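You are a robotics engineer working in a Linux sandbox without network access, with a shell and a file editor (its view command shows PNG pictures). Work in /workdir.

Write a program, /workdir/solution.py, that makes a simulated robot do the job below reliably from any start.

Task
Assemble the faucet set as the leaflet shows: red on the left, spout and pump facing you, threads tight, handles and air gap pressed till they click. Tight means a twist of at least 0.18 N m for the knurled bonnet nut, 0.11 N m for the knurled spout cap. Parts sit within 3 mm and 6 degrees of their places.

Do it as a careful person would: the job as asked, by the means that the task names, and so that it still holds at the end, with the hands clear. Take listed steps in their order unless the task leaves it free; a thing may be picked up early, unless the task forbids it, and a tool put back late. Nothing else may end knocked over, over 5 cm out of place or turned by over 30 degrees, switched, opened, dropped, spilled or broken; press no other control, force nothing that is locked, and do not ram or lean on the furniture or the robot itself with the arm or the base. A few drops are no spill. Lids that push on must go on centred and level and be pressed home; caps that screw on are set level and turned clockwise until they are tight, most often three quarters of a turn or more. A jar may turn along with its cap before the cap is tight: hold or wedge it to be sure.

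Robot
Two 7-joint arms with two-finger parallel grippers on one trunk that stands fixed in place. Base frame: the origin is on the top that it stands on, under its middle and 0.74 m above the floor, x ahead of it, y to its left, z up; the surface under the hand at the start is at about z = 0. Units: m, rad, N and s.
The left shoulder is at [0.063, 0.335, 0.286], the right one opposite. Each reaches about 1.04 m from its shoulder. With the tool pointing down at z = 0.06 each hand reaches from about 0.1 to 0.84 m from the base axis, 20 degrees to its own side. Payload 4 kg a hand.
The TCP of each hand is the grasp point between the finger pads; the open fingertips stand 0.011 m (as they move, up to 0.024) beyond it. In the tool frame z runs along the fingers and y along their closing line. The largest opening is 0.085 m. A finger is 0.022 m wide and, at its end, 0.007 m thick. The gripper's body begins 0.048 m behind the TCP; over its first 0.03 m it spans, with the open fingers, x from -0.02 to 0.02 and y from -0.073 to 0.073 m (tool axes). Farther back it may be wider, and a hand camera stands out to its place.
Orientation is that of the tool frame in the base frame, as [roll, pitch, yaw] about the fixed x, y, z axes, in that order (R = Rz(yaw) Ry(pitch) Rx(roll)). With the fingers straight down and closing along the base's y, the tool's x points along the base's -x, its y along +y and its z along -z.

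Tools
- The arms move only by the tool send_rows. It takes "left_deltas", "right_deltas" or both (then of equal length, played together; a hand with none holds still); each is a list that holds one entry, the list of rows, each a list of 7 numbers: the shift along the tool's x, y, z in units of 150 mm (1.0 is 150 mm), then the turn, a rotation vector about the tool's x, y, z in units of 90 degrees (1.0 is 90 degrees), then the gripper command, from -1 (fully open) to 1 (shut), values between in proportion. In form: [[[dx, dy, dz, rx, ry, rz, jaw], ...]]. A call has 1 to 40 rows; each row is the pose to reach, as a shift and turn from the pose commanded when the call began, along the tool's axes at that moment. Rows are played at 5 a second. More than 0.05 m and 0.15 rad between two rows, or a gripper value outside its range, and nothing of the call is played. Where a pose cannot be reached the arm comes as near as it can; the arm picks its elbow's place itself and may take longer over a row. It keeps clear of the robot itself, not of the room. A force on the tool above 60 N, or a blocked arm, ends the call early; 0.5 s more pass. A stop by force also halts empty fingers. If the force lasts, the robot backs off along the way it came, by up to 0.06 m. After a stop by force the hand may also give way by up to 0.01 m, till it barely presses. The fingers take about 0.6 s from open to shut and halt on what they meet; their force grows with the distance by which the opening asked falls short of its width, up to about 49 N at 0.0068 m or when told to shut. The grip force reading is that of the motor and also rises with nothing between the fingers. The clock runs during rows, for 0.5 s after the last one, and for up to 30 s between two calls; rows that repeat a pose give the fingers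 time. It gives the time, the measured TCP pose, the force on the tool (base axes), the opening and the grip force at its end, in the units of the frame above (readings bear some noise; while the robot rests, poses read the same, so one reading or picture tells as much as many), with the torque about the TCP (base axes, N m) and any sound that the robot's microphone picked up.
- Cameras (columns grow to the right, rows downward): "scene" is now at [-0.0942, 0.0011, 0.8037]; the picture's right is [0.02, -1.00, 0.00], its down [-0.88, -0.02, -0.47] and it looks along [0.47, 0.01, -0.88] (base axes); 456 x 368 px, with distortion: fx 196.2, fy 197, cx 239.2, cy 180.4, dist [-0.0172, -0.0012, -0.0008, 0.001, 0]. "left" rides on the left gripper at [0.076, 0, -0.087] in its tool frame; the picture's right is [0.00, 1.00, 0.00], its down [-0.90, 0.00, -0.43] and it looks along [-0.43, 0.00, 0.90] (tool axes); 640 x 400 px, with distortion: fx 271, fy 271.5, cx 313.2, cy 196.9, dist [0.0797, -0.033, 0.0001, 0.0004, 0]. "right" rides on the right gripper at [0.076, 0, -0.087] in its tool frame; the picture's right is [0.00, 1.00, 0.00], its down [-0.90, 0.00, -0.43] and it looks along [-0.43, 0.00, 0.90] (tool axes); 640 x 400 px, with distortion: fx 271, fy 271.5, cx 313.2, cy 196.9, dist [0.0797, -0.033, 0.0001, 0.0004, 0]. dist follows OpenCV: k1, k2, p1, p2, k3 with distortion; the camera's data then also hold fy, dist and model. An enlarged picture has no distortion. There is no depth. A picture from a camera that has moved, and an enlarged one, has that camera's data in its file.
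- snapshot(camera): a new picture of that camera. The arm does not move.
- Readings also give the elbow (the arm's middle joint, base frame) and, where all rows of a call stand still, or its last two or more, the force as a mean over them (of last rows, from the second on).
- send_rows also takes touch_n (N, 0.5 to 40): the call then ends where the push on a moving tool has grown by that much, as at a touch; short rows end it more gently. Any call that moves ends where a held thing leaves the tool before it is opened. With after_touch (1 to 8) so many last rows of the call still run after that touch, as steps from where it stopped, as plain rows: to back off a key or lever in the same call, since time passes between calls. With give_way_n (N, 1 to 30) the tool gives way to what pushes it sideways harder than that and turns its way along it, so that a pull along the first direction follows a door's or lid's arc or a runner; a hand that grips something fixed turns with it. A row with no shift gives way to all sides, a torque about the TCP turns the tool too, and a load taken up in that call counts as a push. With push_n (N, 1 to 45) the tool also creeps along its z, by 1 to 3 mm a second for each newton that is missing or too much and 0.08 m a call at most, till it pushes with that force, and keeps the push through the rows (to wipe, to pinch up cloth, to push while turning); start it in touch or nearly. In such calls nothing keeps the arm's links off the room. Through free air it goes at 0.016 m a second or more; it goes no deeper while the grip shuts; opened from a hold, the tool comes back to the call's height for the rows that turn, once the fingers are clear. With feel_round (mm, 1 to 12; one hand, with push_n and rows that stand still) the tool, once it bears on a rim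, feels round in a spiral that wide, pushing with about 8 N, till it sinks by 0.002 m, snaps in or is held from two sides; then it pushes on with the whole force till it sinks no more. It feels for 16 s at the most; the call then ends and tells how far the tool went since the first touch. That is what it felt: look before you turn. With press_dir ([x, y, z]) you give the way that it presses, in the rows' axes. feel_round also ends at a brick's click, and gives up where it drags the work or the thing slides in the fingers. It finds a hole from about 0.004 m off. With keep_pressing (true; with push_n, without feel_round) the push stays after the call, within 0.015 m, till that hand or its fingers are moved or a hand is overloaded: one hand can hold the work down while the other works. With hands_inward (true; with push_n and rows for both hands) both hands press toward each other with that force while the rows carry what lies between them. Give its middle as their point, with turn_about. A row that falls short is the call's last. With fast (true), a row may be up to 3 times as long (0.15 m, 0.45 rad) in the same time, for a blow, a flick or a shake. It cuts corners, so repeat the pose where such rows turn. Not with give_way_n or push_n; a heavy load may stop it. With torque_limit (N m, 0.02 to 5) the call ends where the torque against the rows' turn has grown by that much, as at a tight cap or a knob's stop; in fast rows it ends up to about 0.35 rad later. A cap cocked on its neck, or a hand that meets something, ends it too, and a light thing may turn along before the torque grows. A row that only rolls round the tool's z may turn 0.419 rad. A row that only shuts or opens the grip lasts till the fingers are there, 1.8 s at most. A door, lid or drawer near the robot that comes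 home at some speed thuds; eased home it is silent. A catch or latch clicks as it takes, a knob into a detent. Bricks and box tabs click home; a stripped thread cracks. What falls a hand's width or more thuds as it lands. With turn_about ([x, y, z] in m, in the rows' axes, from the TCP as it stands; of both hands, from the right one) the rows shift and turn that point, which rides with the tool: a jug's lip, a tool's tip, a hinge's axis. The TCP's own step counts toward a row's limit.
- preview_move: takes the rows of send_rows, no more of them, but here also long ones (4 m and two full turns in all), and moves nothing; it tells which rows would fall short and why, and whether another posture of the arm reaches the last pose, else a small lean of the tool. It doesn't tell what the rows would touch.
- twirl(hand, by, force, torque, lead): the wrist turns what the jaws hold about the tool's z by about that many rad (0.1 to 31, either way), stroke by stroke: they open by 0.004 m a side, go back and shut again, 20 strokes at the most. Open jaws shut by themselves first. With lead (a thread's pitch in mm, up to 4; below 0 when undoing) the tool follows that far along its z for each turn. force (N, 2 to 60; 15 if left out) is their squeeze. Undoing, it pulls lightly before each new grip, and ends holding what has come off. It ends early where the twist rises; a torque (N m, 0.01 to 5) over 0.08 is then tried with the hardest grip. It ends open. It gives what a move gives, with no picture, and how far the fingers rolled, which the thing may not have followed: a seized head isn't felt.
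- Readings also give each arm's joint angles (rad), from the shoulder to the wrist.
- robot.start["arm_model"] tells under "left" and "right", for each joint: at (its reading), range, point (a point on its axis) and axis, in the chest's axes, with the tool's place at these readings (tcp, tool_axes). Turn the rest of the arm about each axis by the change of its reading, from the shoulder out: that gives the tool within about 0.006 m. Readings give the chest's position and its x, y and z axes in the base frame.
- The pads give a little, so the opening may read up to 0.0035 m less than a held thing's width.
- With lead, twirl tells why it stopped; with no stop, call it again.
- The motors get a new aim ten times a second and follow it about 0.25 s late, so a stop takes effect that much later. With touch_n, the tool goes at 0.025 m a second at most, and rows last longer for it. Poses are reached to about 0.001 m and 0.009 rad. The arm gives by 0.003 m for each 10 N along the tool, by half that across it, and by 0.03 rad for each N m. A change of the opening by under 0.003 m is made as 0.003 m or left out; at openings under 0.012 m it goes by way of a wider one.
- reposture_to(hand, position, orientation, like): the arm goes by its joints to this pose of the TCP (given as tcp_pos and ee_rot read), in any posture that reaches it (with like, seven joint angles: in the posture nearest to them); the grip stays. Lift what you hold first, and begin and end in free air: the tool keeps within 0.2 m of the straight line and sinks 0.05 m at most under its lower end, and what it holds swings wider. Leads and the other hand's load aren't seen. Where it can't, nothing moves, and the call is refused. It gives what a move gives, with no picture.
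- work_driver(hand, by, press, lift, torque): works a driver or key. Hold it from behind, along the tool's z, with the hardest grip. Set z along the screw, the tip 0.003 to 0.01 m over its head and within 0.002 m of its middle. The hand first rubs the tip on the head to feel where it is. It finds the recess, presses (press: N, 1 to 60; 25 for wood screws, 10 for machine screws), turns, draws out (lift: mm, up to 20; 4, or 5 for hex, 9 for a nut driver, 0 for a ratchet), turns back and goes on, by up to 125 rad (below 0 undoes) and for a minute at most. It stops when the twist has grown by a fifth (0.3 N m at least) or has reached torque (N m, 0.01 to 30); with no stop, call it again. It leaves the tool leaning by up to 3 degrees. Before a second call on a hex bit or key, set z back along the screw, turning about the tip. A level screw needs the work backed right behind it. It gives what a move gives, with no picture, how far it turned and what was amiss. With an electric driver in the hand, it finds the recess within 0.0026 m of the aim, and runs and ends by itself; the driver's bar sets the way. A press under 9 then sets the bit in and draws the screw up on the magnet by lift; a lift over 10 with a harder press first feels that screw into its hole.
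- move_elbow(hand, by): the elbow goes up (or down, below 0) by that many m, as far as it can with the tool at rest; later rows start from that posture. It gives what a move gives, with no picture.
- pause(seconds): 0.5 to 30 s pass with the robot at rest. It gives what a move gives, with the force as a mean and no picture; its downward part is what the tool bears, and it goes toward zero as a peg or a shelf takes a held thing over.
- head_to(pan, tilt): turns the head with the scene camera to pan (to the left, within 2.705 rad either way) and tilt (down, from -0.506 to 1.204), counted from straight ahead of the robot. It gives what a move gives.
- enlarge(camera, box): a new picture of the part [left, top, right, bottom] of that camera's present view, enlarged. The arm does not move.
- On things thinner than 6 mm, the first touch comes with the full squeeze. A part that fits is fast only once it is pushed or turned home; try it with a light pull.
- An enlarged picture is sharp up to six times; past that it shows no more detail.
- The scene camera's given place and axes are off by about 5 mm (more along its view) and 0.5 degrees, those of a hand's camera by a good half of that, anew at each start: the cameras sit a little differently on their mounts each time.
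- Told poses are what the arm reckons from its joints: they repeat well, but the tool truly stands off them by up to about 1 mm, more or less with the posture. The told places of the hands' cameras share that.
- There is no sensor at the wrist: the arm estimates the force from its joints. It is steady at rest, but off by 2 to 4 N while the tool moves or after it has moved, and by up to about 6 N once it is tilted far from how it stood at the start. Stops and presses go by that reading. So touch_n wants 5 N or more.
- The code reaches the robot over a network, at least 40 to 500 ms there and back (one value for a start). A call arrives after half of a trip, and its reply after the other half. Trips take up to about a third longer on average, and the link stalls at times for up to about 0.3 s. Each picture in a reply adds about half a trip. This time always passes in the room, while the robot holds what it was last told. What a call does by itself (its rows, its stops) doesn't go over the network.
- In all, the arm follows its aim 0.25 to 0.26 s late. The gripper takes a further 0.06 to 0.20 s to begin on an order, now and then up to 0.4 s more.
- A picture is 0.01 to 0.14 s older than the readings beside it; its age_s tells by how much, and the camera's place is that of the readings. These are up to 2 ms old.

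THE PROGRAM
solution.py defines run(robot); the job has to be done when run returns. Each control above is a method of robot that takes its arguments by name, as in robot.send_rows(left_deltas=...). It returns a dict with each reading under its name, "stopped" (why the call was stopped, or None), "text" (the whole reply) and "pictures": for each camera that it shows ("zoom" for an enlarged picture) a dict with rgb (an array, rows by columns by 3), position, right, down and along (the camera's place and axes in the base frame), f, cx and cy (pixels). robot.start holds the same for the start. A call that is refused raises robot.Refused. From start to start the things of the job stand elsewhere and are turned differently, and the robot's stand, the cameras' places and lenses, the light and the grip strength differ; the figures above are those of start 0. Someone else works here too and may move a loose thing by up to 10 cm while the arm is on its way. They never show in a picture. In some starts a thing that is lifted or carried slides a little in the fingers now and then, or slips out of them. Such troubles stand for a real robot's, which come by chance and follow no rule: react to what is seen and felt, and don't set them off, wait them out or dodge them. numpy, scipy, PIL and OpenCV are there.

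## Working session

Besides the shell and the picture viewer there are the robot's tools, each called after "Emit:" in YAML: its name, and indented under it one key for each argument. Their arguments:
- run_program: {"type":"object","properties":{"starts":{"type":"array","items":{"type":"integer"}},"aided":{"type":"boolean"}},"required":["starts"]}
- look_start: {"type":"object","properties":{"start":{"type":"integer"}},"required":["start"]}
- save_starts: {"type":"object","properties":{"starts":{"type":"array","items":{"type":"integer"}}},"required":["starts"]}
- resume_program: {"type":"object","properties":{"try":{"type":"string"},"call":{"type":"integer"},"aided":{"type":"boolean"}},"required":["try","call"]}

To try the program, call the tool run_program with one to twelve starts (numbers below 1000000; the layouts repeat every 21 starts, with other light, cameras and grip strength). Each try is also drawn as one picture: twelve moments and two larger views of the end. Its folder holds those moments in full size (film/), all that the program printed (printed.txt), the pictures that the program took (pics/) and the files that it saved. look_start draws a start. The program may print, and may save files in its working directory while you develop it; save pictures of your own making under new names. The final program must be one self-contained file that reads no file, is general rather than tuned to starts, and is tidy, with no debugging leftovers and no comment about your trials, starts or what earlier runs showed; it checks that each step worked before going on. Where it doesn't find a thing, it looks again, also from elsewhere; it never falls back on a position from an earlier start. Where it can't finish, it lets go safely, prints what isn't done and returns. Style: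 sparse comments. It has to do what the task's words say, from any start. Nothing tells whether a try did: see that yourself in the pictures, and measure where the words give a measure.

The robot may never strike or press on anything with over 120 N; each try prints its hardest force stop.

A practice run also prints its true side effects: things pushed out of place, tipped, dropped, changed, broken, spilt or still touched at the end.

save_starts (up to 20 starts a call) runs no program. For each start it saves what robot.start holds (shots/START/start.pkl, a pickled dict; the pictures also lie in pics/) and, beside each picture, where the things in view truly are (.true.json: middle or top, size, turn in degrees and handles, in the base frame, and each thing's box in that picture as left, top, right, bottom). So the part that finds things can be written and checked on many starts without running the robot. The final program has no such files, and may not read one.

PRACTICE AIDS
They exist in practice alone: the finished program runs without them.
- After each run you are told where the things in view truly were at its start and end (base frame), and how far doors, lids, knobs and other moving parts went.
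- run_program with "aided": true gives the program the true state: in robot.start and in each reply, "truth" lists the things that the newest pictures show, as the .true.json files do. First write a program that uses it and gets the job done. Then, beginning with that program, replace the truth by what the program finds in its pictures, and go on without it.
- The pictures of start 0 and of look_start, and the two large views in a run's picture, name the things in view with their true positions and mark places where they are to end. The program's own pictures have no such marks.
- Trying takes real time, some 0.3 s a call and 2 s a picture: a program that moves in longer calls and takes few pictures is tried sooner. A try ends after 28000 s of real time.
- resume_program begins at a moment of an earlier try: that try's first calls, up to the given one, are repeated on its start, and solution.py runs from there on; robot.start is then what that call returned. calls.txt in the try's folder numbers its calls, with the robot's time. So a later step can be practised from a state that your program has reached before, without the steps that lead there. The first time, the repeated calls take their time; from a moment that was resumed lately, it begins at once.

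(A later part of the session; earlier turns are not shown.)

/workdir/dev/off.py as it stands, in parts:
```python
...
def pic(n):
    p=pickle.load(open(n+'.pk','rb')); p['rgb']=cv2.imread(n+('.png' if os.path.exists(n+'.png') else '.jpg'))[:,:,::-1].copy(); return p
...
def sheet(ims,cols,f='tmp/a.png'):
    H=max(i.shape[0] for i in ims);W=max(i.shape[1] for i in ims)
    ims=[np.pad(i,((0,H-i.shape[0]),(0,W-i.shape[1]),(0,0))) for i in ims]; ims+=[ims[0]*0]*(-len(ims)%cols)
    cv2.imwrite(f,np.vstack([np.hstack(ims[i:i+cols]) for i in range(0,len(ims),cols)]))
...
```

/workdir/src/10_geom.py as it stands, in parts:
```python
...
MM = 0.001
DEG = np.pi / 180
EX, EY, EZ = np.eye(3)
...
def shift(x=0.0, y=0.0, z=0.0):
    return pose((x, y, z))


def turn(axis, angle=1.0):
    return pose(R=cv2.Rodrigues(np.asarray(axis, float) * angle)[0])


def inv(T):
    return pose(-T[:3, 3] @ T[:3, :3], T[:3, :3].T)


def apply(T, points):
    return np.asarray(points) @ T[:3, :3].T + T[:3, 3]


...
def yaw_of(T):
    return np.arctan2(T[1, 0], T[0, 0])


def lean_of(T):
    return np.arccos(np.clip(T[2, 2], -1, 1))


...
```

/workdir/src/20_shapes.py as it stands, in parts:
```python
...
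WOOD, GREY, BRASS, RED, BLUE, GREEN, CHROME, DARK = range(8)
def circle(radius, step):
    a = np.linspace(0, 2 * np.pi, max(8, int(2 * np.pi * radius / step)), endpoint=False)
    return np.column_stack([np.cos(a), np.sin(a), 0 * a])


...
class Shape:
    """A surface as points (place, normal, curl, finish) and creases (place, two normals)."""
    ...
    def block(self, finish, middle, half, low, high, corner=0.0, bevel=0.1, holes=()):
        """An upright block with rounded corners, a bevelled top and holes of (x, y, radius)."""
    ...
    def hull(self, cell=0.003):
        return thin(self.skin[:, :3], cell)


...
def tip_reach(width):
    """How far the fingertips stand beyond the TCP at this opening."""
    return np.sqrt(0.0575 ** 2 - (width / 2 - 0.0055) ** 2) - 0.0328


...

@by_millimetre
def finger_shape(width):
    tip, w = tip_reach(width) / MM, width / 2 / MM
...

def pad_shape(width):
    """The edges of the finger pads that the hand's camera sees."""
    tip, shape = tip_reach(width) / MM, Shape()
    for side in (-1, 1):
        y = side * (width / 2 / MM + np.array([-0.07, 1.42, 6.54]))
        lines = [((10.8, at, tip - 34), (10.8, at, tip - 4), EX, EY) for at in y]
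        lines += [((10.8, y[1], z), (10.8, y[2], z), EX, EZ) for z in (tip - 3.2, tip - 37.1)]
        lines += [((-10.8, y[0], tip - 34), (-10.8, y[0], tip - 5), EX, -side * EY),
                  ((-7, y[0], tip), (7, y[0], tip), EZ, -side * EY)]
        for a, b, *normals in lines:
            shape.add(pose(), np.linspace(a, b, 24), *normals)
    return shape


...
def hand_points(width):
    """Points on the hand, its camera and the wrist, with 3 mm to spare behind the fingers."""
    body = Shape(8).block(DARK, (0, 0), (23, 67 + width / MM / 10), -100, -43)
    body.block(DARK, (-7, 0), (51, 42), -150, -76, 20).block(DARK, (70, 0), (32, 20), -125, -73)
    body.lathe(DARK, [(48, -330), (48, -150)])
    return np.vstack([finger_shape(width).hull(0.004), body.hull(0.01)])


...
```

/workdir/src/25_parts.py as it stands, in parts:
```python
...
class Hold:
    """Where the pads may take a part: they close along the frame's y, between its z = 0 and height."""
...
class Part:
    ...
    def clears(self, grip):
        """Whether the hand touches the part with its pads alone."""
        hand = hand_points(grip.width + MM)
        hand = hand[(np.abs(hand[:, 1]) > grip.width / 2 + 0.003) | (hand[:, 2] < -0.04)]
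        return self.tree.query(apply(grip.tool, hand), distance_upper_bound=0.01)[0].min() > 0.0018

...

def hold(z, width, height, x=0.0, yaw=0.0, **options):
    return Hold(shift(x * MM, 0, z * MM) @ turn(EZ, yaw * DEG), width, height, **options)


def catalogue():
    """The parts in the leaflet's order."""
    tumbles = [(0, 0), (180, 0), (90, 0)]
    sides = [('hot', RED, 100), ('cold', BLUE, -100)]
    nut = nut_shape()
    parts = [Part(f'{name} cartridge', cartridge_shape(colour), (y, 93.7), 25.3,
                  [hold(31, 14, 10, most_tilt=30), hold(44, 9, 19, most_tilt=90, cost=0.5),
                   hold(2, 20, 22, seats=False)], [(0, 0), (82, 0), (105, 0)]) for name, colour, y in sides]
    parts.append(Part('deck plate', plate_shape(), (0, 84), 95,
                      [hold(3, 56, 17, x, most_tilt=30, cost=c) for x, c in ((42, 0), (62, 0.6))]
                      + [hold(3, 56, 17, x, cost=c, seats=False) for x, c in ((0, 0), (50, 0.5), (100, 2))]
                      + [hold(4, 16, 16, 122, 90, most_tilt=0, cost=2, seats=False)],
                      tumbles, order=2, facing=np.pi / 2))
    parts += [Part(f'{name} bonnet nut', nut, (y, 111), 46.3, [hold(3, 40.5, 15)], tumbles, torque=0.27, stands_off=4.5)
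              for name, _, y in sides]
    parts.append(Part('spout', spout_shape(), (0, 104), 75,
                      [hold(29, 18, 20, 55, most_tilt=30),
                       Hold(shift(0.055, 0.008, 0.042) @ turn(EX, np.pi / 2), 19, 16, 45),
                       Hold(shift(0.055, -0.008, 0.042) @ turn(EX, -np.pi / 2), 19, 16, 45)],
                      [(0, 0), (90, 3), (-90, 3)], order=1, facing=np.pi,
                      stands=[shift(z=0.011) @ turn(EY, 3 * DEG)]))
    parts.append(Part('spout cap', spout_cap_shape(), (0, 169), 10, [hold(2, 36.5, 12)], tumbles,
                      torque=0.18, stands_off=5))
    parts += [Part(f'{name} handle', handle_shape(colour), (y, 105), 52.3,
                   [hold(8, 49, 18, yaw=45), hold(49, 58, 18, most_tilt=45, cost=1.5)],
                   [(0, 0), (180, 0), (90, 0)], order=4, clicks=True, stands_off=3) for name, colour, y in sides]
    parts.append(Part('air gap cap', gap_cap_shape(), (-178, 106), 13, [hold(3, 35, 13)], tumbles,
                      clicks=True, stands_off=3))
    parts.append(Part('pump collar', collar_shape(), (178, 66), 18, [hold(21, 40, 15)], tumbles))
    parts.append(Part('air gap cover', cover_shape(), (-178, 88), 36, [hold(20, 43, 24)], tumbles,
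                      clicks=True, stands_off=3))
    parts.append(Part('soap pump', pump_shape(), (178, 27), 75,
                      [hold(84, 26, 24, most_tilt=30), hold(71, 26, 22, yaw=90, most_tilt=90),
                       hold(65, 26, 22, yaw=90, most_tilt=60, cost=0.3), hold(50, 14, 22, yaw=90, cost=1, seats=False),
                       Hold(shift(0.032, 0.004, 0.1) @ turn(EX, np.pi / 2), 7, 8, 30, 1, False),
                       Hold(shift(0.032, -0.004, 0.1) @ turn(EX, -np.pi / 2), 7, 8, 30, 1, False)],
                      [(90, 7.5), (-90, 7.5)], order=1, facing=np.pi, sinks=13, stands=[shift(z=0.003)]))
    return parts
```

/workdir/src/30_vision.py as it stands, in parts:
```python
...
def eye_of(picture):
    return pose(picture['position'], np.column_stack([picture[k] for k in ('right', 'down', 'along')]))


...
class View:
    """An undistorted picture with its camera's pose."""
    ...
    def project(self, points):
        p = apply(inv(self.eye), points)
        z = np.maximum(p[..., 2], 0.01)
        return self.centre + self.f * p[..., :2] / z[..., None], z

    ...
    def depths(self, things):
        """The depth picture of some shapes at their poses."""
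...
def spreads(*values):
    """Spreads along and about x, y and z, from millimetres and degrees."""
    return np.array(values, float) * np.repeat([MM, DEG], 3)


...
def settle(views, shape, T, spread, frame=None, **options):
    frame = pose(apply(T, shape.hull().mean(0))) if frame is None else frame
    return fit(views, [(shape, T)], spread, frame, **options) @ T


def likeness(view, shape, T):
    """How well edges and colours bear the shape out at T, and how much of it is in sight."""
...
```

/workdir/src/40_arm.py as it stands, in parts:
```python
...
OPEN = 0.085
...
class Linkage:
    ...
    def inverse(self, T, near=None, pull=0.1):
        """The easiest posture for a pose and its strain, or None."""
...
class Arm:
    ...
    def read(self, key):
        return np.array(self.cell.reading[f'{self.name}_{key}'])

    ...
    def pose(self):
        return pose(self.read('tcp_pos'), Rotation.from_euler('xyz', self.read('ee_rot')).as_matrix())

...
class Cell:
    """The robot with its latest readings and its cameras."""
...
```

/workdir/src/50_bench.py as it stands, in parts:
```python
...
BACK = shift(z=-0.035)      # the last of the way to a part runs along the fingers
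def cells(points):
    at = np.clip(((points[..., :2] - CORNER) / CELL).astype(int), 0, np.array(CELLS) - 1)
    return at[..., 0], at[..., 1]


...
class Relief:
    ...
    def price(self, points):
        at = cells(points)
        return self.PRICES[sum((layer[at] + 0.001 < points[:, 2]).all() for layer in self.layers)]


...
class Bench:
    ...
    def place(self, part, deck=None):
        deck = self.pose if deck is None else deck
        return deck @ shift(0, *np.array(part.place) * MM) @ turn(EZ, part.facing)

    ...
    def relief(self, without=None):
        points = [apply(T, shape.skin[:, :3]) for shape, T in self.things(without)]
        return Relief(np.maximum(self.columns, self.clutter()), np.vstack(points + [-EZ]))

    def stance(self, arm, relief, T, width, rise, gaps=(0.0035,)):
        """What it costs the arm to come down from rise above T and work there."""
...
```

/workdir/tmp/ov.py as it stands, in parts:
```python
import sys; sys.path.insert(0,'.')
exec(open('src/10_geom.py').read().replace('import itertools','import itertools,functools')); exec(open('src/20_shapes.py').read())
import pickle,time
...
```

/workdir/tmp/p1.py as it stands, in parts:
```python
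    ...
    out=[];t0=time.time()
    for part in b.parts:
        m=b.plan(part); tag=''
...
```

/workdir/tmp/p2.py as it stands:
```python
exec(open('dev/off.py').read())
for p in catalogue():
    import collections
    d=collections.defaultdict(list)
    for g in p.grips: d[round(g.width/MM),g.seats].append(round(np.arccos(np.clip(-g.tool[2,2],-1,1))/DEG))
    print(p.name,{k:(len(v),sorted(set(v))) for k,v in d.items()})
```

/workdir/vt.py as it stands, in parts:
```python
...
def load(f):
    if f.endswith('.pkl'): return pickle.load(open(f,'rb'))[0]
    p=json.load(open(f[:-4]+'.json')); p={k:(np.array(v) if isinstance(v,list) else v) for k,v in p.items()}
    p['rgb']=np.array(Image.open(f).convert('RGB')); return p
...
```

```bash
cd /workdir && python3 - <<'E'
s=open('src/20_shapes.py').read()
i=s.index("@by_millimetre\ndef finger_shape"); j=s.index("def pad_shape")
s=s[:i]+'''def finger_blocks(width):
    """Pad, pad holder and link of a finger, each as half width, thickness, back end and front end."""
    tip = tip_reach(width) / MM
    return [(11, 7, tip - 37, tip), (9, 13, tip - 33, tip - 7), (19, 32, -50, tip - 33)]


@by_millimetre
def finger_shape(width):
    shape = Shape(2)
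    for (half, thick, low, high), side in itertools.product(finger_blocks(width), (-1, 1)):
        shape.block(DARK, (0, side * (width / MM + thick) / 2), (half, thick / 2), low, high)
    return shape


'''+s[j:]
open('src/20_shapes.py','w').write(s)
s=open('src/25_parts.py').read()
i=s.index("        hand = hand_points(grip.width + MM)"); j=s.index("def hold(")
s=s[:i]+'''        x, y, z = apply(inv(grip.tool), self.shape.hull(0.0015)).T / MM
        out = np.abs(y) - grip.width / 2 / MM
        fingers = [(np.abs(x) < half + 1.5) & (out > 1) & (out < thick + 5) & (z > low) & (z < high + 1.5)
                   for half, thick, low, high in finger_blocks(grip.width)]
        return not np.any(fingers) and z[np.abs(x) < 26].min() > -42 and z.min() > -70


'''+s[j:]
s=s.replace("hold(31, 14, 10, most_tilt=30)","hold(31.5, 14, 10, most_tilt=30)")
s=s.replace('''                      [hold(29, 18, 20, 55, most_tilt=30),
                       Hold(shift(0.055, 0.008, 0.042) @ turn(EX, np.pi / 2), 19, 16, 45),
                       Hold(shift(0.055, -0.008, 0.042) @ turn(EX, -np.pi / 2), 19, 16, 45)],
''','''                      [hold(29, 18, 20, 55, most_tilt=30), hold(49, 38, 22, yaw=90, most_tilt=60, cost=3),
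                       *sideways(shift(0.055, 0, 0.0424) @ turn(EY, -0.33), 18)],
''')
s=s.replace('''                       Hold(shift(0.032, 0.004, 0.1) @ turn(EX, np.pi / 2), 7, 8, 30, 1, False),
                       Hold(shift(0.032, -0.004, 0.1) @ turn(EX, -np.pi / 2), 7, 8, 30, 1, False)],
''','''                       *sideways(shift(0.032, 0, 0.101), 7)],
''')
s=s.replace('''def catalogue():''','''def sideways(frame, width):
    """Holds on a tube along the frame's x, for a part that lies on its side."""
    return [Hold(frame @ turn(EX, a) @ shift(z=-0.004), width, 8, 30, 1, False) for a in (np.pi / 2, -np.pi / 2)]


def catalogue():''')
open('src/25_parts.py','w').write(s)
E
cat > dev/truth.py <<'E'
TN = {'spout': 'swivel spout', 'spout cap': 'knurled spout cap', 'hot handle': 'hot faucet handle', 'cold handle': 'cold faucet handle', 'pump collar': 'soap pump collar', 'hot bonnet nut': 'knurled bonnet nut', 'cold bonnet nut': 'knurled bonnet nut'}
def true_mid(part):
    P = part.shape.skin[:, :3]
    return {'spout': np.array([0.082, 0, 0.048]), 'soap pump': np.array([0.0305, 0, 0.0545])}.get(part.name, (P.min(0) + P.max(0)) / 2)
def true_pose(part, t):
    yaw = t['yaw'] * DEG
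    if part.name == 'spout': R = turn(EZ, yaw - np.pi / 2) @ turn(EY, t['tilt'] * DEG)
    elif part.name == 'soap pump': R = turn(EZ, yaw - np.pi / 2) if t['tilt'] < 45 else turn(EZ, yaw + np.pi) @ turn(EY, 7.5 * DEG) @ turn(EX, -np.pi / 2)
    else: R = turn(EZ, yaw)
    return pose(t['centre']) @ R @ pose(-true_mid(part))
def true_parts(parts, things):
    for part in parts:
        l = sorted([t for t in things if t['name'] == TN.get(part.name, part.name)], key=lambda t: -t['centre'][1] * part.place[0])
        if l: part.pose = true_pose(part, l[0])
    sp = [t for t in things if t['name'] == 'swivel spout'][0]['centre']
    return shift(round(sp[0] - 0.071, 3), sp[1] + 0.385)
E
sed -i 's/^    for part in b.parts:$/    for part in b.parts:\n        if part.pose is None: out.append(part.name+" ?"); continue/' tmp/p1.py
export OMP_NUM_THREADS=1; python3 tmp/p2.py | cut -c1-170 | sed -n '1p;3p;6p;13p'; (python3 tmp/p1.py 0 1 2 3 4 5 6 7 8 9 10 > tmp/pa.txt 2>&1 &); python3 tmp/p1.py 11 12 13 14 15 16 17 18 19 20; sleep 20; cat tmp/pa.txt
```

```text
hot cartridge {(14, True): (5, [0, 15, 30]), (9, True): (7, [0, 15, 30, 45])}
deck plate {(56, True): (16, [0, 15, 30]), (56, False): (44, [0, 15, 30, 45, 60, 75, 90, 105, 120, 135])}
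spout {(18, True): (8, [0, 15, 30]), (38, True): (18, [0, 15, 30, 45, 60]), (18, False): (20, [81, 85, 90, 95, 99])}
soap pump {(26, True): (26, [0, 15, 30, 45, 60, 75, 90]), (14, False): (16, [90, 105, 120, 135]), (7, False): (20, [90])}
11 8s soap pump l8/90 c3.7+0.8+8.6
12 7s 
13 8s soap pump l8/90 c3.7+0.3+8.6
14 8s air gap cap NONE | soap pump(via l8 w7 c10.7) l8/90 c3.7+0.0+3.7
15 8s soap pump(via l8 w7 c10.8) l8/90 c3.7+0.1+8.7
16 8s spout cap NONE | soap pump(via l23 w7 c13.5) l8/90 c3.7+0.0+3.6
17 7s deck plate l0/0 c0.6+0.0+0.8 slide30 | air gap cap r0/0 c0.0+1.9+2.7 | soap pump(via l23 w7 c18.1) l8/90 c3.7+0.0+4.4
18 7s soap pump l8/90 c3.7+0.3+3.7
19 7s hot bonnet nut NONE | soap pump l8/90 c3.7+0.8+7.3
20 8s soap pump NONE
0 7s hot handle l30/30 c1.9+6.4+0.2 | soap pump NONE
1 7s 
2 7s soap pump NONE
3 6s pump collar ?
4 7s 
5 6s cold cartridge ? | air gap cover l15/15 c0.1+1.2+2.8 | soap pump NONE
6 8s deck plate NONE | soap pump(via l23 w7 c11.8) l8/90 c3.7+0.0+3.7
7 7s deck plate(via l0 w56 c8.0) l0/0 c0.6+0.0+0.3 | soap pump l8/90 c3.7+0.0+4.4
8 8s deck plate(via l30 w56 c0.8) l0/0 c0.6+0.0+0.3 | air gap cap l30/30 c0.4+1.4+2.7 | soap pump(via l23 w7 c12.6) l8/90 c3.7+0.4+3.7
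9 7s soap pump l8/90 c3.7+2.5+3.7
10 7s deck plate l0/0 c0.6+0.0+0.3 slide34 | soap pump l8/90 c3.7+0.0+8.6
```

```bash
cd /workdir && cat > tmp/p3.py <<'E'
exec(open('dev/off.py').read()); exec(open('dev/truth.py').read())
import json
class Rb: pass
ims=[]
for s,name in ((14,'air gap cap'),(16,'spout cap'),(19,'hot bonnet nut'),(6,'deck plate')):
    r=Rb(); r.start=pickle.load(open(f'shots/{s}/start.pkl','rb')); c=Cell(r); b=Bench(c.arms)
    th=list({(t['name'],tuple(t['centre'])):t for cam in ('scene','left','right') for t in json.load(open(f'shots/{s}/pics/000_{cam}.true.json'))['things']}.values())
    b.pose=true_parts(b.parts,th); part=[p for p in b.parts if p.name==name][0]
    for p in b.parts:
        if p is part: break
        p.pose=b.place(p)
    for a in c.arms: a.deck=b.pose
    rel=b.relief(part); print(s,name,part.pose[:3,3]/MM,yaw_of(part.pose)/DEG,b.pose[:3,3]/MM)
    for a in c.arms:
        n=np.zeros(3,int)
        for g in part.grips:
            for S in part.twins:
                T=part.pose@S@g.tool; h=hand_points(min(g.width+.007,OPEN)); pr=rel.price(np.vstack([apply(T,h),apply(T@BACK,h)]))<np.inf
                ik=pr and a.links.inverse(T)[0] is not None; n+=[pr,ik,ik and b.stance(a,rel,T,g.width,.14).cost<np.inf]
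        print('  ',a.name,n)
    im=cv2.applyColorMap((np.sqrt(b.relief().top/.36)*255).astype(np.uint8),cv2.COLORMAP_TURBO); i,j=cells(part.pose[:3,3]); cv2.circle(im,(int(j),int(i)),3,(255,255,255),1)
    ims.append(cv2.resize(im[max(i-90,0):i+90,j-120:j+120][::-1,::-1],None,fx=1.6,fy=1.6))
    p=r.start['pictures']['scene']; v=View(p,eye_of(p),c.wood['scene']); u=v.project(part.pose[:3,3])[0]; ims.append(cv2.resize(cv2.getRectSubPix(p['rgb'][:,:,::-1].copy(),(128,96),tuple(map(float,u))),None,fx=3,fy=3,interpolation=cv2.INTER_CUBIC))
sheet(ims,4)
E
OMP_NUM_THREADS=1 python3 tmp/p3.py
```

```text
14 air gap cap [152.  339.    0.1] -169.0 [315. 200.   0.]
   left [0 0 0]
   right [0 0 0]
16 spout cap [ 376.   -175.      0.04] -101.0 [365. 100.   0.]
   left [0 0 0]
   right [0 0 0]
19 hot bonnet nut [562. 336.   0.] 121.99999999999999 [ 365. -100.    0.]
   left [48 44 43]
   right [48  0  0]
6 deck plate [456. 103.   0.] -88.0 [365.  50.   0.]
   left [0 0 0]
   right [0 0 0]
```

View /workdir/tmp/a.png

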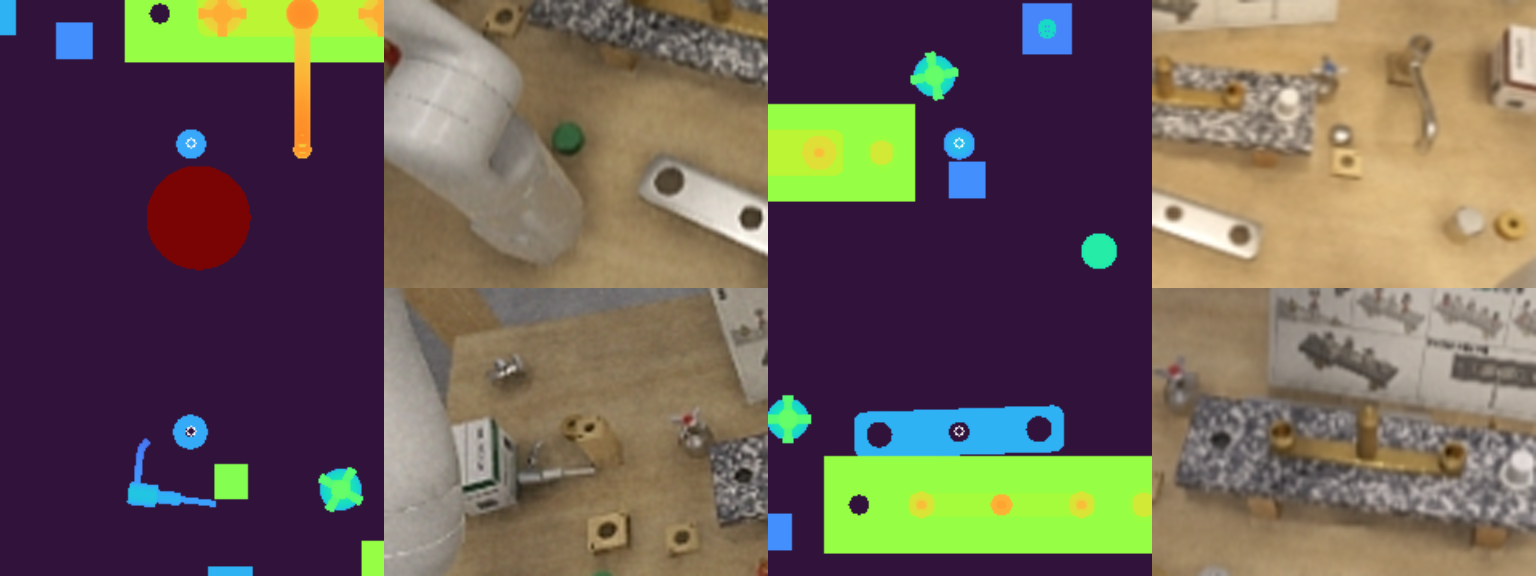

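```bash
cd /workdir
cat > tmp/v4.py <<'E'
exec(open('dev/off.py').read()); exec(open('dev/truth.py').read())
cat={p.name:p for p in catalogue()}; riv=['spout cap','air gap cover','pump collar']
for f in sorted(glob.glob('runs/009_start1/v*_spot.pk'))+sorted(glob.glob('runs/010*/b_*_top.pk')):
    p=pic(f[:-3]); nm=p.get('job') or os.path.basename(f)[2:-7].replace('_',' '); T=p['parts'][nm][0]; part=cat[nm]
    if '010' in f and nm not in riv: continue
    v=View(p,p['eye'],p['wood']); v.front=v.depths([(finger_shape(p['width']),p['tool'])]); out=[]
    for q in [part]+[cat[r] for r in riv if nm in riv and r!=nm]:
        t0=time.time(); S=settle([v],q.shape,T,spreads(3,3,2,2,2,3),T@pose(q.shape.hull().mean(0))); out.append('%s %s z%.1f l%.1f'%(q.name,np.array(likeness(v,q.shape,S)),S[2,3]/MM,lean_of(S)/DEG))
    print(f[5:22],'%.1fpx/mm'%(v.f*MM/np.linalg.norm(T[:3,3]-v.eye[:3,3])),' | '.join(out))
E
OMP_NUM_THREADS=1 python3 tmp/v4.py; cat tmp/v2.py
```

```text
009_start1/v0048_ 1.3px/mm hot cartridge [0.83 0.86 1.  ] z-0.9 l1.4
009_start1/v0050_ 4.7px/mm hot cartridge [0.98 0.94 1.  ] z-5.2 l0.4
009_start1/v0077_ 1.4px/mm cold cartridge [0.85 0.68 1.  ] z-1.1 l1.7
009_start1/v0079_ 5.4px/mm cold cartridge [0.98 0.79 1.  ] z-4.3 l0.5
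009_start1/v0135_ 1.6px/mm hot bonnet nut [0.74 0.96 1.  ] z-3.8 l2.1
009_start1/v0137_ 5.2px/mm hot bonnet nut [0.95 0.98 1.  ] z-6.5 l0.4
009_start1/v0174_ 1.2px/mm cold bonnet nut [0.9  0.97 1.  ] z-2.2 l0.6
009_start1/v0176_ 7.6px/mm cold bonnet nut [0.19 0.   1.  ] z0.3 l0.3
009_start1/v0188_ 1.1px/mm cold bonnet nut [0.9  0.99 1.  ] z-2.1 l0.4
009_start1/v0190_ 4.7px/mm cold bonnet nut [0.98 0.98 1.  ] z-6.1 l0.6
009_start1/v0225_ 1.3px/mm spout [0.91 1.   1.  ] z6.5 l0.9
009_start1/v0227_ 1.7px/mm spout [0.89 1.   1.  ] z8.7 l0.5
009_start1/v0251_ 1.6px/mm spout cap [0.73 1.   1.  ] z-0.3 l0.3 | air gap cover [0.43 0.36 1.  ] z0.1 l1.3 | pump collar [0.43 0.36 1.  ] z-0.7 l1.1
009_start1/v0253_ 5.3px/mm spout cap [0.83 0.97 1.  ] z-1.0 l1.0 | air gap cover [0.37 0.12 0.77] z0.7 l0.3 | pump collar [0.42 0.27 1.  ] z-0.8 l0.6
009_start1/v0290_ 1.2px/mm hot handle [0.66 0.89 1.  ] z-1.4 l0.8
009_start1/v0294_ 1.2px/mm hot handle [0.64 1.   1.  ] z-2.0 l0.3
009_start1/v0296_ 1.2px/mm hot handle [0.63 0.99 1.  ] z-2.1 l0.1
009_start1/v0298_ 3.9px/mm hot handle [0.86 1.   1.  ] z-4.9 l0.3
009_start1/v0324_ 1.4px/mm cold handle [0.78 0.91 1.  ] z-2.0 l0.6
009_start1/v0326_ 4.7px/mm cold handle [0.96 0.94 1.  ] z-4.8 l0.2
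009_start1/v0348_ 1.6px/mm air gap cap [0.8  0.95 1.  ] z-3.6 l0.9
009_start1/v0350_ 1.6px/mm air gap cap [0.74 0.95 1.  ] z-3.3 l1.5
009_start1/v0352_ 6.5px/mm air gap cap [0.99 0.99 1.  ] z-5.1 l0.2
010_start0/b_pump 6.2px/mm pump collar [0.99 1.   1.  ] z-3.9 l0.0 | spout cap [0.64 0.59 1.  ] z0.4 l0.3 | air gap cover [0.76 0.78 1.  ] z-0.1 l0.5
010_start0/b_spou 7.3px/mm spout cap [0.82 0.97 1.  ] z-2.0 l0.6 | air gap cover [0.57 0.45 0.67] z-0.1 l0.6 | pump collar [0.61 0.34 0.91] z-0.7 l0.3
010_start1/b_pump 6.3px/mm pump collar [0.95 1.   1.  ] z-5.2 l0.1 | spout cap [0.41 0.82 1.  ] z0.4 l1.6 | air gap cover [0.35 0.79 0.97] z-0.3 l0.8
010_start1/b_spou 7.4px/mm spout cap [0.78 1.   1.  ] z-0.8 l0.0 | air gap cover [0.47 0.47 0.73] z-0.1 l0.7 | pump collar [0.5  0.34 0.96] z-0.1 l0.2
010_start4/b_pump 6.3px/mm pump collar [0.98 1.   1.  ] z5.3 l0.3 | spout cap [0.5  0.84 1.  ] z1.7 l0.9 | air gap cover [0.48 0.91 0.97] z-1.2 l1.8
010_start4/b_spou 7.5px/mm spout cap [0.79 1.   1.  ] z6.4 l1.1 | air gap cover [0.46 0.54 0.68] z0.5 l0.8 | pump collar [0.5  0.44 0.93] z-0.1 l1.1
exec(open('dev/off.py').read())
VALVE,DECK,JIG=valve_shape(),deck_shape(),jig_shape(); parts=catalogue()
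TN={'spout':'swivel spout','spout cap':'knurled spout cap','hot handle':'hot faucet handle','cold handle':'cold faucet handle','pump collar':'soap pump collar','hot bonnet nut':'knurled bonnet nut'}
res=[]
for s in map(int,sys.argv[1:]):
    st=pickle.load(open(f'shots/{s}/start.pkl','rb')); t0=time.time()
    for n in ('out_left','in_left','in_right','out_right'):
        p=pic(f'runs/008_start{s}/{n}'); cam=p['cam']; v=View(p,eye_of(p),bench_tone(st['pictures'][cam])); F=pose(p['F'])
        v.front=v.depths([(finger_shape(85),p['left' if cam=='left' else 'right_']),(VALVE,F),(DECK,F),(JIG,F)])
        plan=Plan(v,v.eye[:3,3],(0.33,0.24))
        for part in parts:
            if part.name=='cold bonnet nut': continue
            tr=[t for t in p['truth'] if t['name']==TN.get(part.name,part.name)]
            rests=[part.resting(r) for r in (part.rests if part.name=='soap pump' else part.rests[:1])]
            if part.name=='soap pump': rests.append(shift(z=.003))
            if part.name=='spout': rests=[shift(z=.011)@turn(EY,3*DEG)]
            for R in rests:
                for sc,T in plan.search(part.shape,R,part.yaws(R),3):
                    T=fit([v],part.shape,T,spreads(3,3,.5,.3,.3,4 if len(part.yaws(R))>1 else .01),rounds=(1,0))
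                    e,c,vis=likeness(v,part.shape,T); P=part.shape.hull(); ctr=apply(T,(P.min(0)+P.max(0))/2)
                    d=min([np.linalg.norm(ctr[:2]-t['centre'][:2]) for t in tr]+[9])
                    res.append((s,n,part.name,sc,e,c,vis,d/MM,*(ctr[:2]-p['F'][:2])/MM))
    print(s,round(time.time()-t0,1),end='; ',flush=True)
pickle.dump(res,open(f'tmp/res{sys.argv[1]}.pk','wb'))
```

```bash
cd /workdir; ls; wc -l src/*; cat build.sh; cat src/10_geom.py src/20_shapes.py
```

```text
__pycache__
base.py
build.sh
dev
mont.py
pics
runs
shots
solution.py
src
start0
tmp
vt.py
   88 src/10_geom.py
  218 src/20_shapes.py
  128 src/25_parts.py
  284 src/30_vision.py
  171 src/40_arm.py
  229 src/50_bench.py
  241 src/60_worker.py
  215 src/70_fitter.py
 1574 total
#!/bin/bash
cd /workdir; cat src/*.py "$@" > solution.py; python3 -m py_compile solution.py
"""Assembles the kitchen faucet set in the order of its leaflet."""
import dataclasses
import functools
import itertools

import cv2
import numpy as np
from scipy import ndimage
from scipy.optimize import least_squares
from scipy.spatial import cKDTree
from scipy.spatial.transform import Rotation

MM = 0.001
DEG = np.pi / 180
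EX, EY, EZ = np.eye(3)


class Trouble(Exception):
    """A step did not work out and may be tried again."""


class Lost(Trouble):
    """The part is no longer in the fingers."""


# ---------------------------------------------------------------- poses

def unit(v):
    return v / np.maximum(np.linalg.norm(v, axis=-1, keepdims=True), 1e-12)


def wrap(a, period=2 * np.pi):
    return (a + period / 2) % period - period / 2


def pose(p=(0, 0, 0), R=np.eye(3)):
    T = np.eye(4)
    T[:3, :3], T[:3, 3] = R, p
    return T


def shift(x=0.0, y=0.0, z=0.0):
    return pose((x, y, z))


def turn(axis, angle=1.0):
    return pose(R=cv2.Rodrigues(np.asarray(axis, float) * angle)[0])


def inv(T):
    return pose(-T[:3, 3] @ T[:3, :3], T[:3, :3].T)


def apply(T, points):
    return np.asarray(points) @ T[:3, :3].T + T[:3, 3]


def rotvec(T):
    return Rotation.from_matrix(T[:3, :3]).as_rotvec()


def about(point, T):
    return pose(point) @ T @ pose(-np.asarray(point))


def gap(A, B):
    D = inv(A) @ B
    return np.linalg.norm(D[:3, 3]), np.linalg.norm(rotvec(D))


def blend(A, B, t):
    D = inv(A) @ B
    return A @ pose(D[:3, 3] * t) @ turn(rotvec(D), t)


def yaw_of(T):
    return np.arctan2(T[1, 0], T[0, 0])


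def lean_of(T):
    return np.arccos(np.clip(T[2, 2], -1, 1))


def downward(yaw=0.0, tilt=0.0):
    """Fingers down, the camera toward yaw; tilt leans the wrist to the camera's side."""
    return turn(EZ, yaw) @ turn(EY, tilt) @ turn(EX, np.pi)


# ---------------------------------------------------------------- shapes (drawn in mm)

WOOD, GREY, BRASS, RED, BLUE, GREEN, CHROME, DARK = range(8)


def circle(radius, step):
    a = np.linspace(0, 2 * np.pi, max(8, int(2 * np.pi * radius / step)), endpoint=False)
    return np.column_stack([np.cos(a), np.sin(a), 0 * a])


def pointing(origin, direction):
    z = unit(np.asarray(direction, float))
    x = unit(np.cross(EY if abs(z[1]) < 0.9 else EX, z))
    return pose(np.asarray(origin) * MM, np.column_stack([x, np.cross(z, x), z]))


class Shape:
    """A surface as points (place, normal, curl, finish) and creases (place, two normals)."""

    def __init__(self, step=0.8):
        self.step, self.skin, self.creases = step, np.zeros((0, 10)), np.zeros((0, 9))

    def add(self, T, points, *vectors, finish=None):
        columns = [apply(T, points * MM)] + [np.broadcast_to(v, points.shape) @ T[:3, :3].T for v in vectors]
        if finish is None:
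            self.creases = np.vstack([self.creases, np.hstack(columns)])
        else:
            self.skin = np.vstack([self.skin, np.column_stack(columns + [np.full(len(points), finish)])])

    def sweep(self, finish, profile, T, rim):
        """Sweeps a profile of (offset, height), listed with the solid on its left, round a rim."""
        profile = np.array(profile, float)
        normals = unit(np.diff(profile, axis=0)[:, ::-1] * [1, -1])
        for i, (a, b, n) in enumerate(zip(profile, profile[1:], normals)):
            count = int(np.ceil(np.linalg.norm(b - a) / self.step))
            for r, z in a + np.outer((np.arange(count) + 0.5) / count, b - a):
                points, out = rim(r)
                self.add(T, points + EZ * z, out * n[0] + EZ * n[1],
                         (np.roll(out, 1, 0) - out) * n[0] / 2, finish=finish)
            m = normals[i - 1]
            if (i or np.array_equal(a, profile[-1])) and m @ n < 0.85:
                points, out = rim(a[0])
                self.add(T, points + EZ * a[1], out * n[0] + EZ * n[1], out * m[0] + EZ * m[1])
        return self

    def lathe(self, finish, profile, T=pose()):
        return self.sweep(finish, profile, T, lambda r: (circle(r, self.step) * r, circle(r, self.step)))

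    def seam(self, radius, height, slope=0):
        """A line that shows all round a wall or, with a slope, on a top."""
        out = circle(radius, self.step)
        self.add(pose(), out * radius + EZ * height, unit(out + EZ * 30 * slope), unit(out + EZ * (60 * slope + 0.01)))
        return self

    def tube(self, finish, path, radius):
        path = np.array([(x, 0, z) for x, z in path], float)
        for a, b in zip(path, path[1:]):
            self.lathe(finish, [(radius, 0), (radius, np.linalg.norm(b - a))], pointing(a, b - a))
        return self

    def block(self, finish, middle, half, low, high, corner=0.0, bevel=0.1, holes=()):
        """An upright block with rounded corners, a bevelled top and holes of (x, y, radius)."""
        T, inner = shift(middle[0] * MM, middle[1] * MM), np.array(half) - corner
        grid = np.stack(np.meshgrid(*[np.linspace(-h, h, int(2 * h / self.step) + 2) for h in half], 0), -1)
        grid = grid.reshape(-1, 3)
        keep = np.linalg.norm(np.maximum(np.abs(grid[:, :2]) - inner, 0), axis=1) <= max(corner - bevel, 0) + 1e-6
        for x, y, r in holes:
            keep &= np.hypot(grid[:, 0] - x, grid[:, 1] - y) > r
            self.lathe(finish, [(r + 0.1, high), (r, high), (r, high - 3)], T @ shift(x * MM, y * MM))
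        self.add(T, grid[keep] + EZ * high, EZ, 0, finish=finish)
        ends = np.array([(1, 1, 0), (-1, 1, 0), (-1, -1, 0), (1, -1, 0)]) * [*inner, 0]
        points, out = [], []
        for i in range(4):
            count = int(np.linalg.norm(ends[i] - ends[i - 1]) / self.step) + 2
            bend = np.linspace(0, 1, int(1.6 * corner / self.step))
            points += [*np.linspace(ends[i - 1], ends[i], count), *[ends[i]] * len(bend)]
            out += [(np.cos(a), np.sin(a), 0) for a in np.pi / 2 * (i + np.r_[np.zeros(count), bend])]
        points, out = np.array(points), np.array(out)
        profile = [(corner - 0.1, low), (corner, low), (corner, high - bevel), (corner - bevel, high), (corner - bevel - 0.1, high)]
        profile = profile if bevel > 0.1 else profile[:2] + [(corner, high), profile[-1]]
        return self.sweep(finish, profile, T, lambda r: (points + out * r, out))

    @functools.cache
    def hull(self, cell=0.003):
        return thin(self.skin[:, :3], cell)


def thin(points, cell):
    return points[np.unique(np.round(points / cell), axis=0, return_index=True)[1]]


def tip_reach(width):
    """How far the fingertips stand beyond the TCP at this opening."""
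    return np.sqrt(0.0575 ** 2 - (width / 2 - 0.0055) ** 2) - 0.0328


def by_millimetre(build):
    cached = functools.cache(build)
    return lambda width: cached(int(np.clip(round(width / MM), 0, 85)) * MM)


def finger_blocks(width):
    """Pad, pad holder and link of a finger, each as half width, thickness, back end and front end."""
    tip = tip_reach(width) / MM
    return [(11, 7, tip - 37, tip), (9, 13, tip - 33, tip - 7), (19, 32, -50, tip - 33)]


@by_millimetre
def finger_shape(width):
    shape = Shape(2)
    for (half, thick, low, high), side in itertools.product(finger_blocks(width), (-1, 1)):
        shape.block(DARK, (0, side * (width / MM + thick) / 2), (half, thick / 2), low, high)
    return shape


def pad_shape(width):
    """The edges of the finger pads that the hand's camera sees."""
    tip, shape = tip_reach(width) / MM, Shape()
    for side in (-1, 1):
        y = side * (width / 2 / MM + np.array([-0.07, 1.42, 6.54]))
        lines = [((10.8, at, tip - 34), (10.8, at, tip - 4), EX, EY) for at in y]
        lines += [((10.8, y[1], z), (10.8, y[2], z), EX, EZ) for z in (tip - 3.2, tip - 37.1)]
        lines += [((-10.8, y[0], tip - 34), (-10.8, y[0], tip - 5), EX, -side * EY),
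                  ((-7, y[0], tip), (7, y[0], tip), EZ, -side * EY)]
        for a, b, *normals in lines:
            shape.add(pose(), np.linspace(a, b, 24), *normals)
    return shape


@by_millimetre
def hand_points(width):
    """Points on the hand, its camera and the wrist, with 3 mm to spare behind the fingers."""
    body = Shape(8).block(DARK, (0, 0), (23, 67 + width / MM / 10), -100, -43)
    body.block(DARK, (-7, 0), (51, 42), -150, -76, 20).block(DARK, (70, 0), (32, 20), -125, -73)
    body.lathe(DARK, [(48, -330), (48, -150)])
    return np.vstack([finger_shape(width).hull(0.004), body.hull(0.01)])


def cartridge_shape(colour):
    shape = Shape().lathe(colour, [(0, 0), (9.4, 0), (10, 0.6), (10, 25.3), (13.5, 25.3), (13.5, 29.4), (7, 29.4)])
    return shape.lathe(BRASS, [(7, 29.4), (7, 40.8), (5.5, 42.4), (4.35, 42.4), (4.35, 62.4), (3.2, 63.6), (0, 63.6)])


def handle_shape(colour):
    shape = Shape().lathe(CHROME, [(0, 22), (22, 22), (22, 0), (25, 0), (24.3, 27), (20.5, 33), (11.4, 41),
                                   (10.5, 47), (11.9, 52), (11.9, 64.3), (9, 67.3), (7.4, 67.3)])
    for d in (EX, EY, -EX, -EY):
        shape.lathe(CHROME, [(4.1, 11.5), (5.4, 28.2), (4.7, 29), (0, 29)], pointing(EZ * 58.5, d))
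    return shape.lathe(colour, [(7.4, 67.3), (0, 67.6)]).seam(7.4, 67.3, 1)


def spout_shape():
    shape = Shape().lathe(CHROME, [(12.8, 0), (19, 0), (19, 63.6), (18.4, 64.2), (12.8, 64.2), (12.8, 0)])
    shape.lathe(CHROME, [(10.6, 0), (10.6, 8), (9, 9)], pointing((16, 0, 33.2), (1, 0, 0.17)))
    shape.lathe(CHROME, [(0, 0), (10.5, 0), (10.5, 15), (9, 15)], shift(0.17, 0, 0.046))
    return shape.tube(CHROME, [(24.7, 34.7), (38, 37.4), (58, 43.3), (77.5, 52.3), (97, 63), (116.5, 72.4), (136, 79.1),
                               (153, 82.3), (162, 81.3), (168, 77), (170, 70), (170, 61)], 9)


def pump_shape():
    shape = Shape().lathe(GREY, [(0, 0), (3, 0), (3, 45), (5, 45), (7.1, 47), (7.1, 75)])
    shape.lathe(CHROME, [(7.1, 75), (13, 75), (13, 107), (11.3, 109), (0, 109)])
    return shape.tube(CHROME, [(13, 100.5), (49, 101.2), (57, 100.5), (63, 97.5), (67.5, 93.3)], 3.5)


def nut_shape():
    return Shape().lathe(BRASS, [(16, 0), (20.25, 0), (20.25, 17.3), (19.8, 18), (7.5, 18), (7.5, 13), (16, 13), (16, 0)]
                         ).seam(20.25, 13.6)


def plate_shape():
    return Shape(1.2).block(CHROME, (0, 0), (130, 28), 0, 20, 12, 1, [(-100, 0, 17), (0, 0, 13.5), (100, 0, 17)])


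def spout_cap_shape():
    return Shape().lathe(CHROME, [(5, 10), (5, 0), (18.3, 0), (18.3, 10.7), (17.2, 16.5), (11.7, 21.6), (0, 24)]
                         ).seam(18.3, 10.7)


def gap_cap_shape():
    return Shape().lathe(GREEN, [(0, 13), (14.5, 13), (14.5, 0), (17.4, 0), (17.4, 15.8), (15.5, 17.8), (0, 17.8)]
                         ).seam(17.4, 13)


def cover_shape():
    return Shape().lathe(CHROME, [(0, 40), (19, 40), (19, 0), (21.5, 0), (21.5, 43), (17.5, 46), (0, 46)]).seam(21.5, 40)


def collar_shape():
    return Shape().lathe(CHROME, [(7.5, 0), (12.6, 0), (12.6, 18), (19.9, 18), (19.9, 35.2), (19.3, 36), (9.5, 36),
                                  (7.5, 34), (7.5, 0)])


def valve_shape():
    """The valve body and the air gap, about the foot of the spout's post."""
    shape = Shape().block(BRASS, (0, 0), (14, 114), 87, 92, 3, 3)
    for y in (-0.1, 0.1):
        shape.lathe(BRASS, [(14.8, 92), (14.8, 109.5), (15.4, 110), (15.4, 118.2), (14.5, 119), (11.9, 119),
                            (10.6, 117.5), (10.6, 94), (0, 94)], shift(y=y))
    shape.lathe(BRASS, [(12.3, 92), (12.3, 165), (9.5, 168), (4.8, 168), (4.8, 178), (3.7, 179), (0, 179)])
    shape.seam(12.3, 115).seam(12.3, 154.5)
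    return shape.lathe(GREY, [(20, 84), (20, 87), (14, 87), (14, 117), (12, 119), (0, 119)], shift(y=-0.178))


def deck_shape():
    return Shape(2).block(GREY, (0, 0), (60, 220), 64, 84, holes=[(0, 178, 13.5)])


def jig_shape():
    """The deck's feet and the holders that are screwed to the bench beside it."""
    shape = Shape(2).lathe(WOOD, [(11, 10), (11, 35), (0, 35)], shift(0.155, -0.385))
    for middle, half, high in [((-35, 285), (22, 22), 12), ((-35, -285), (22, 22), 12), ((0, 385), (27, 27), 20),
                               ((135, 385), (20, 20), 78), ((155, -385), (30, 30), 10),
                               ((0, 120), (56, 19), 64), ((0, -160), (56, 19), 64)]:
        shape.block(WOOD, middle, half, 0, high)
    return shape
```

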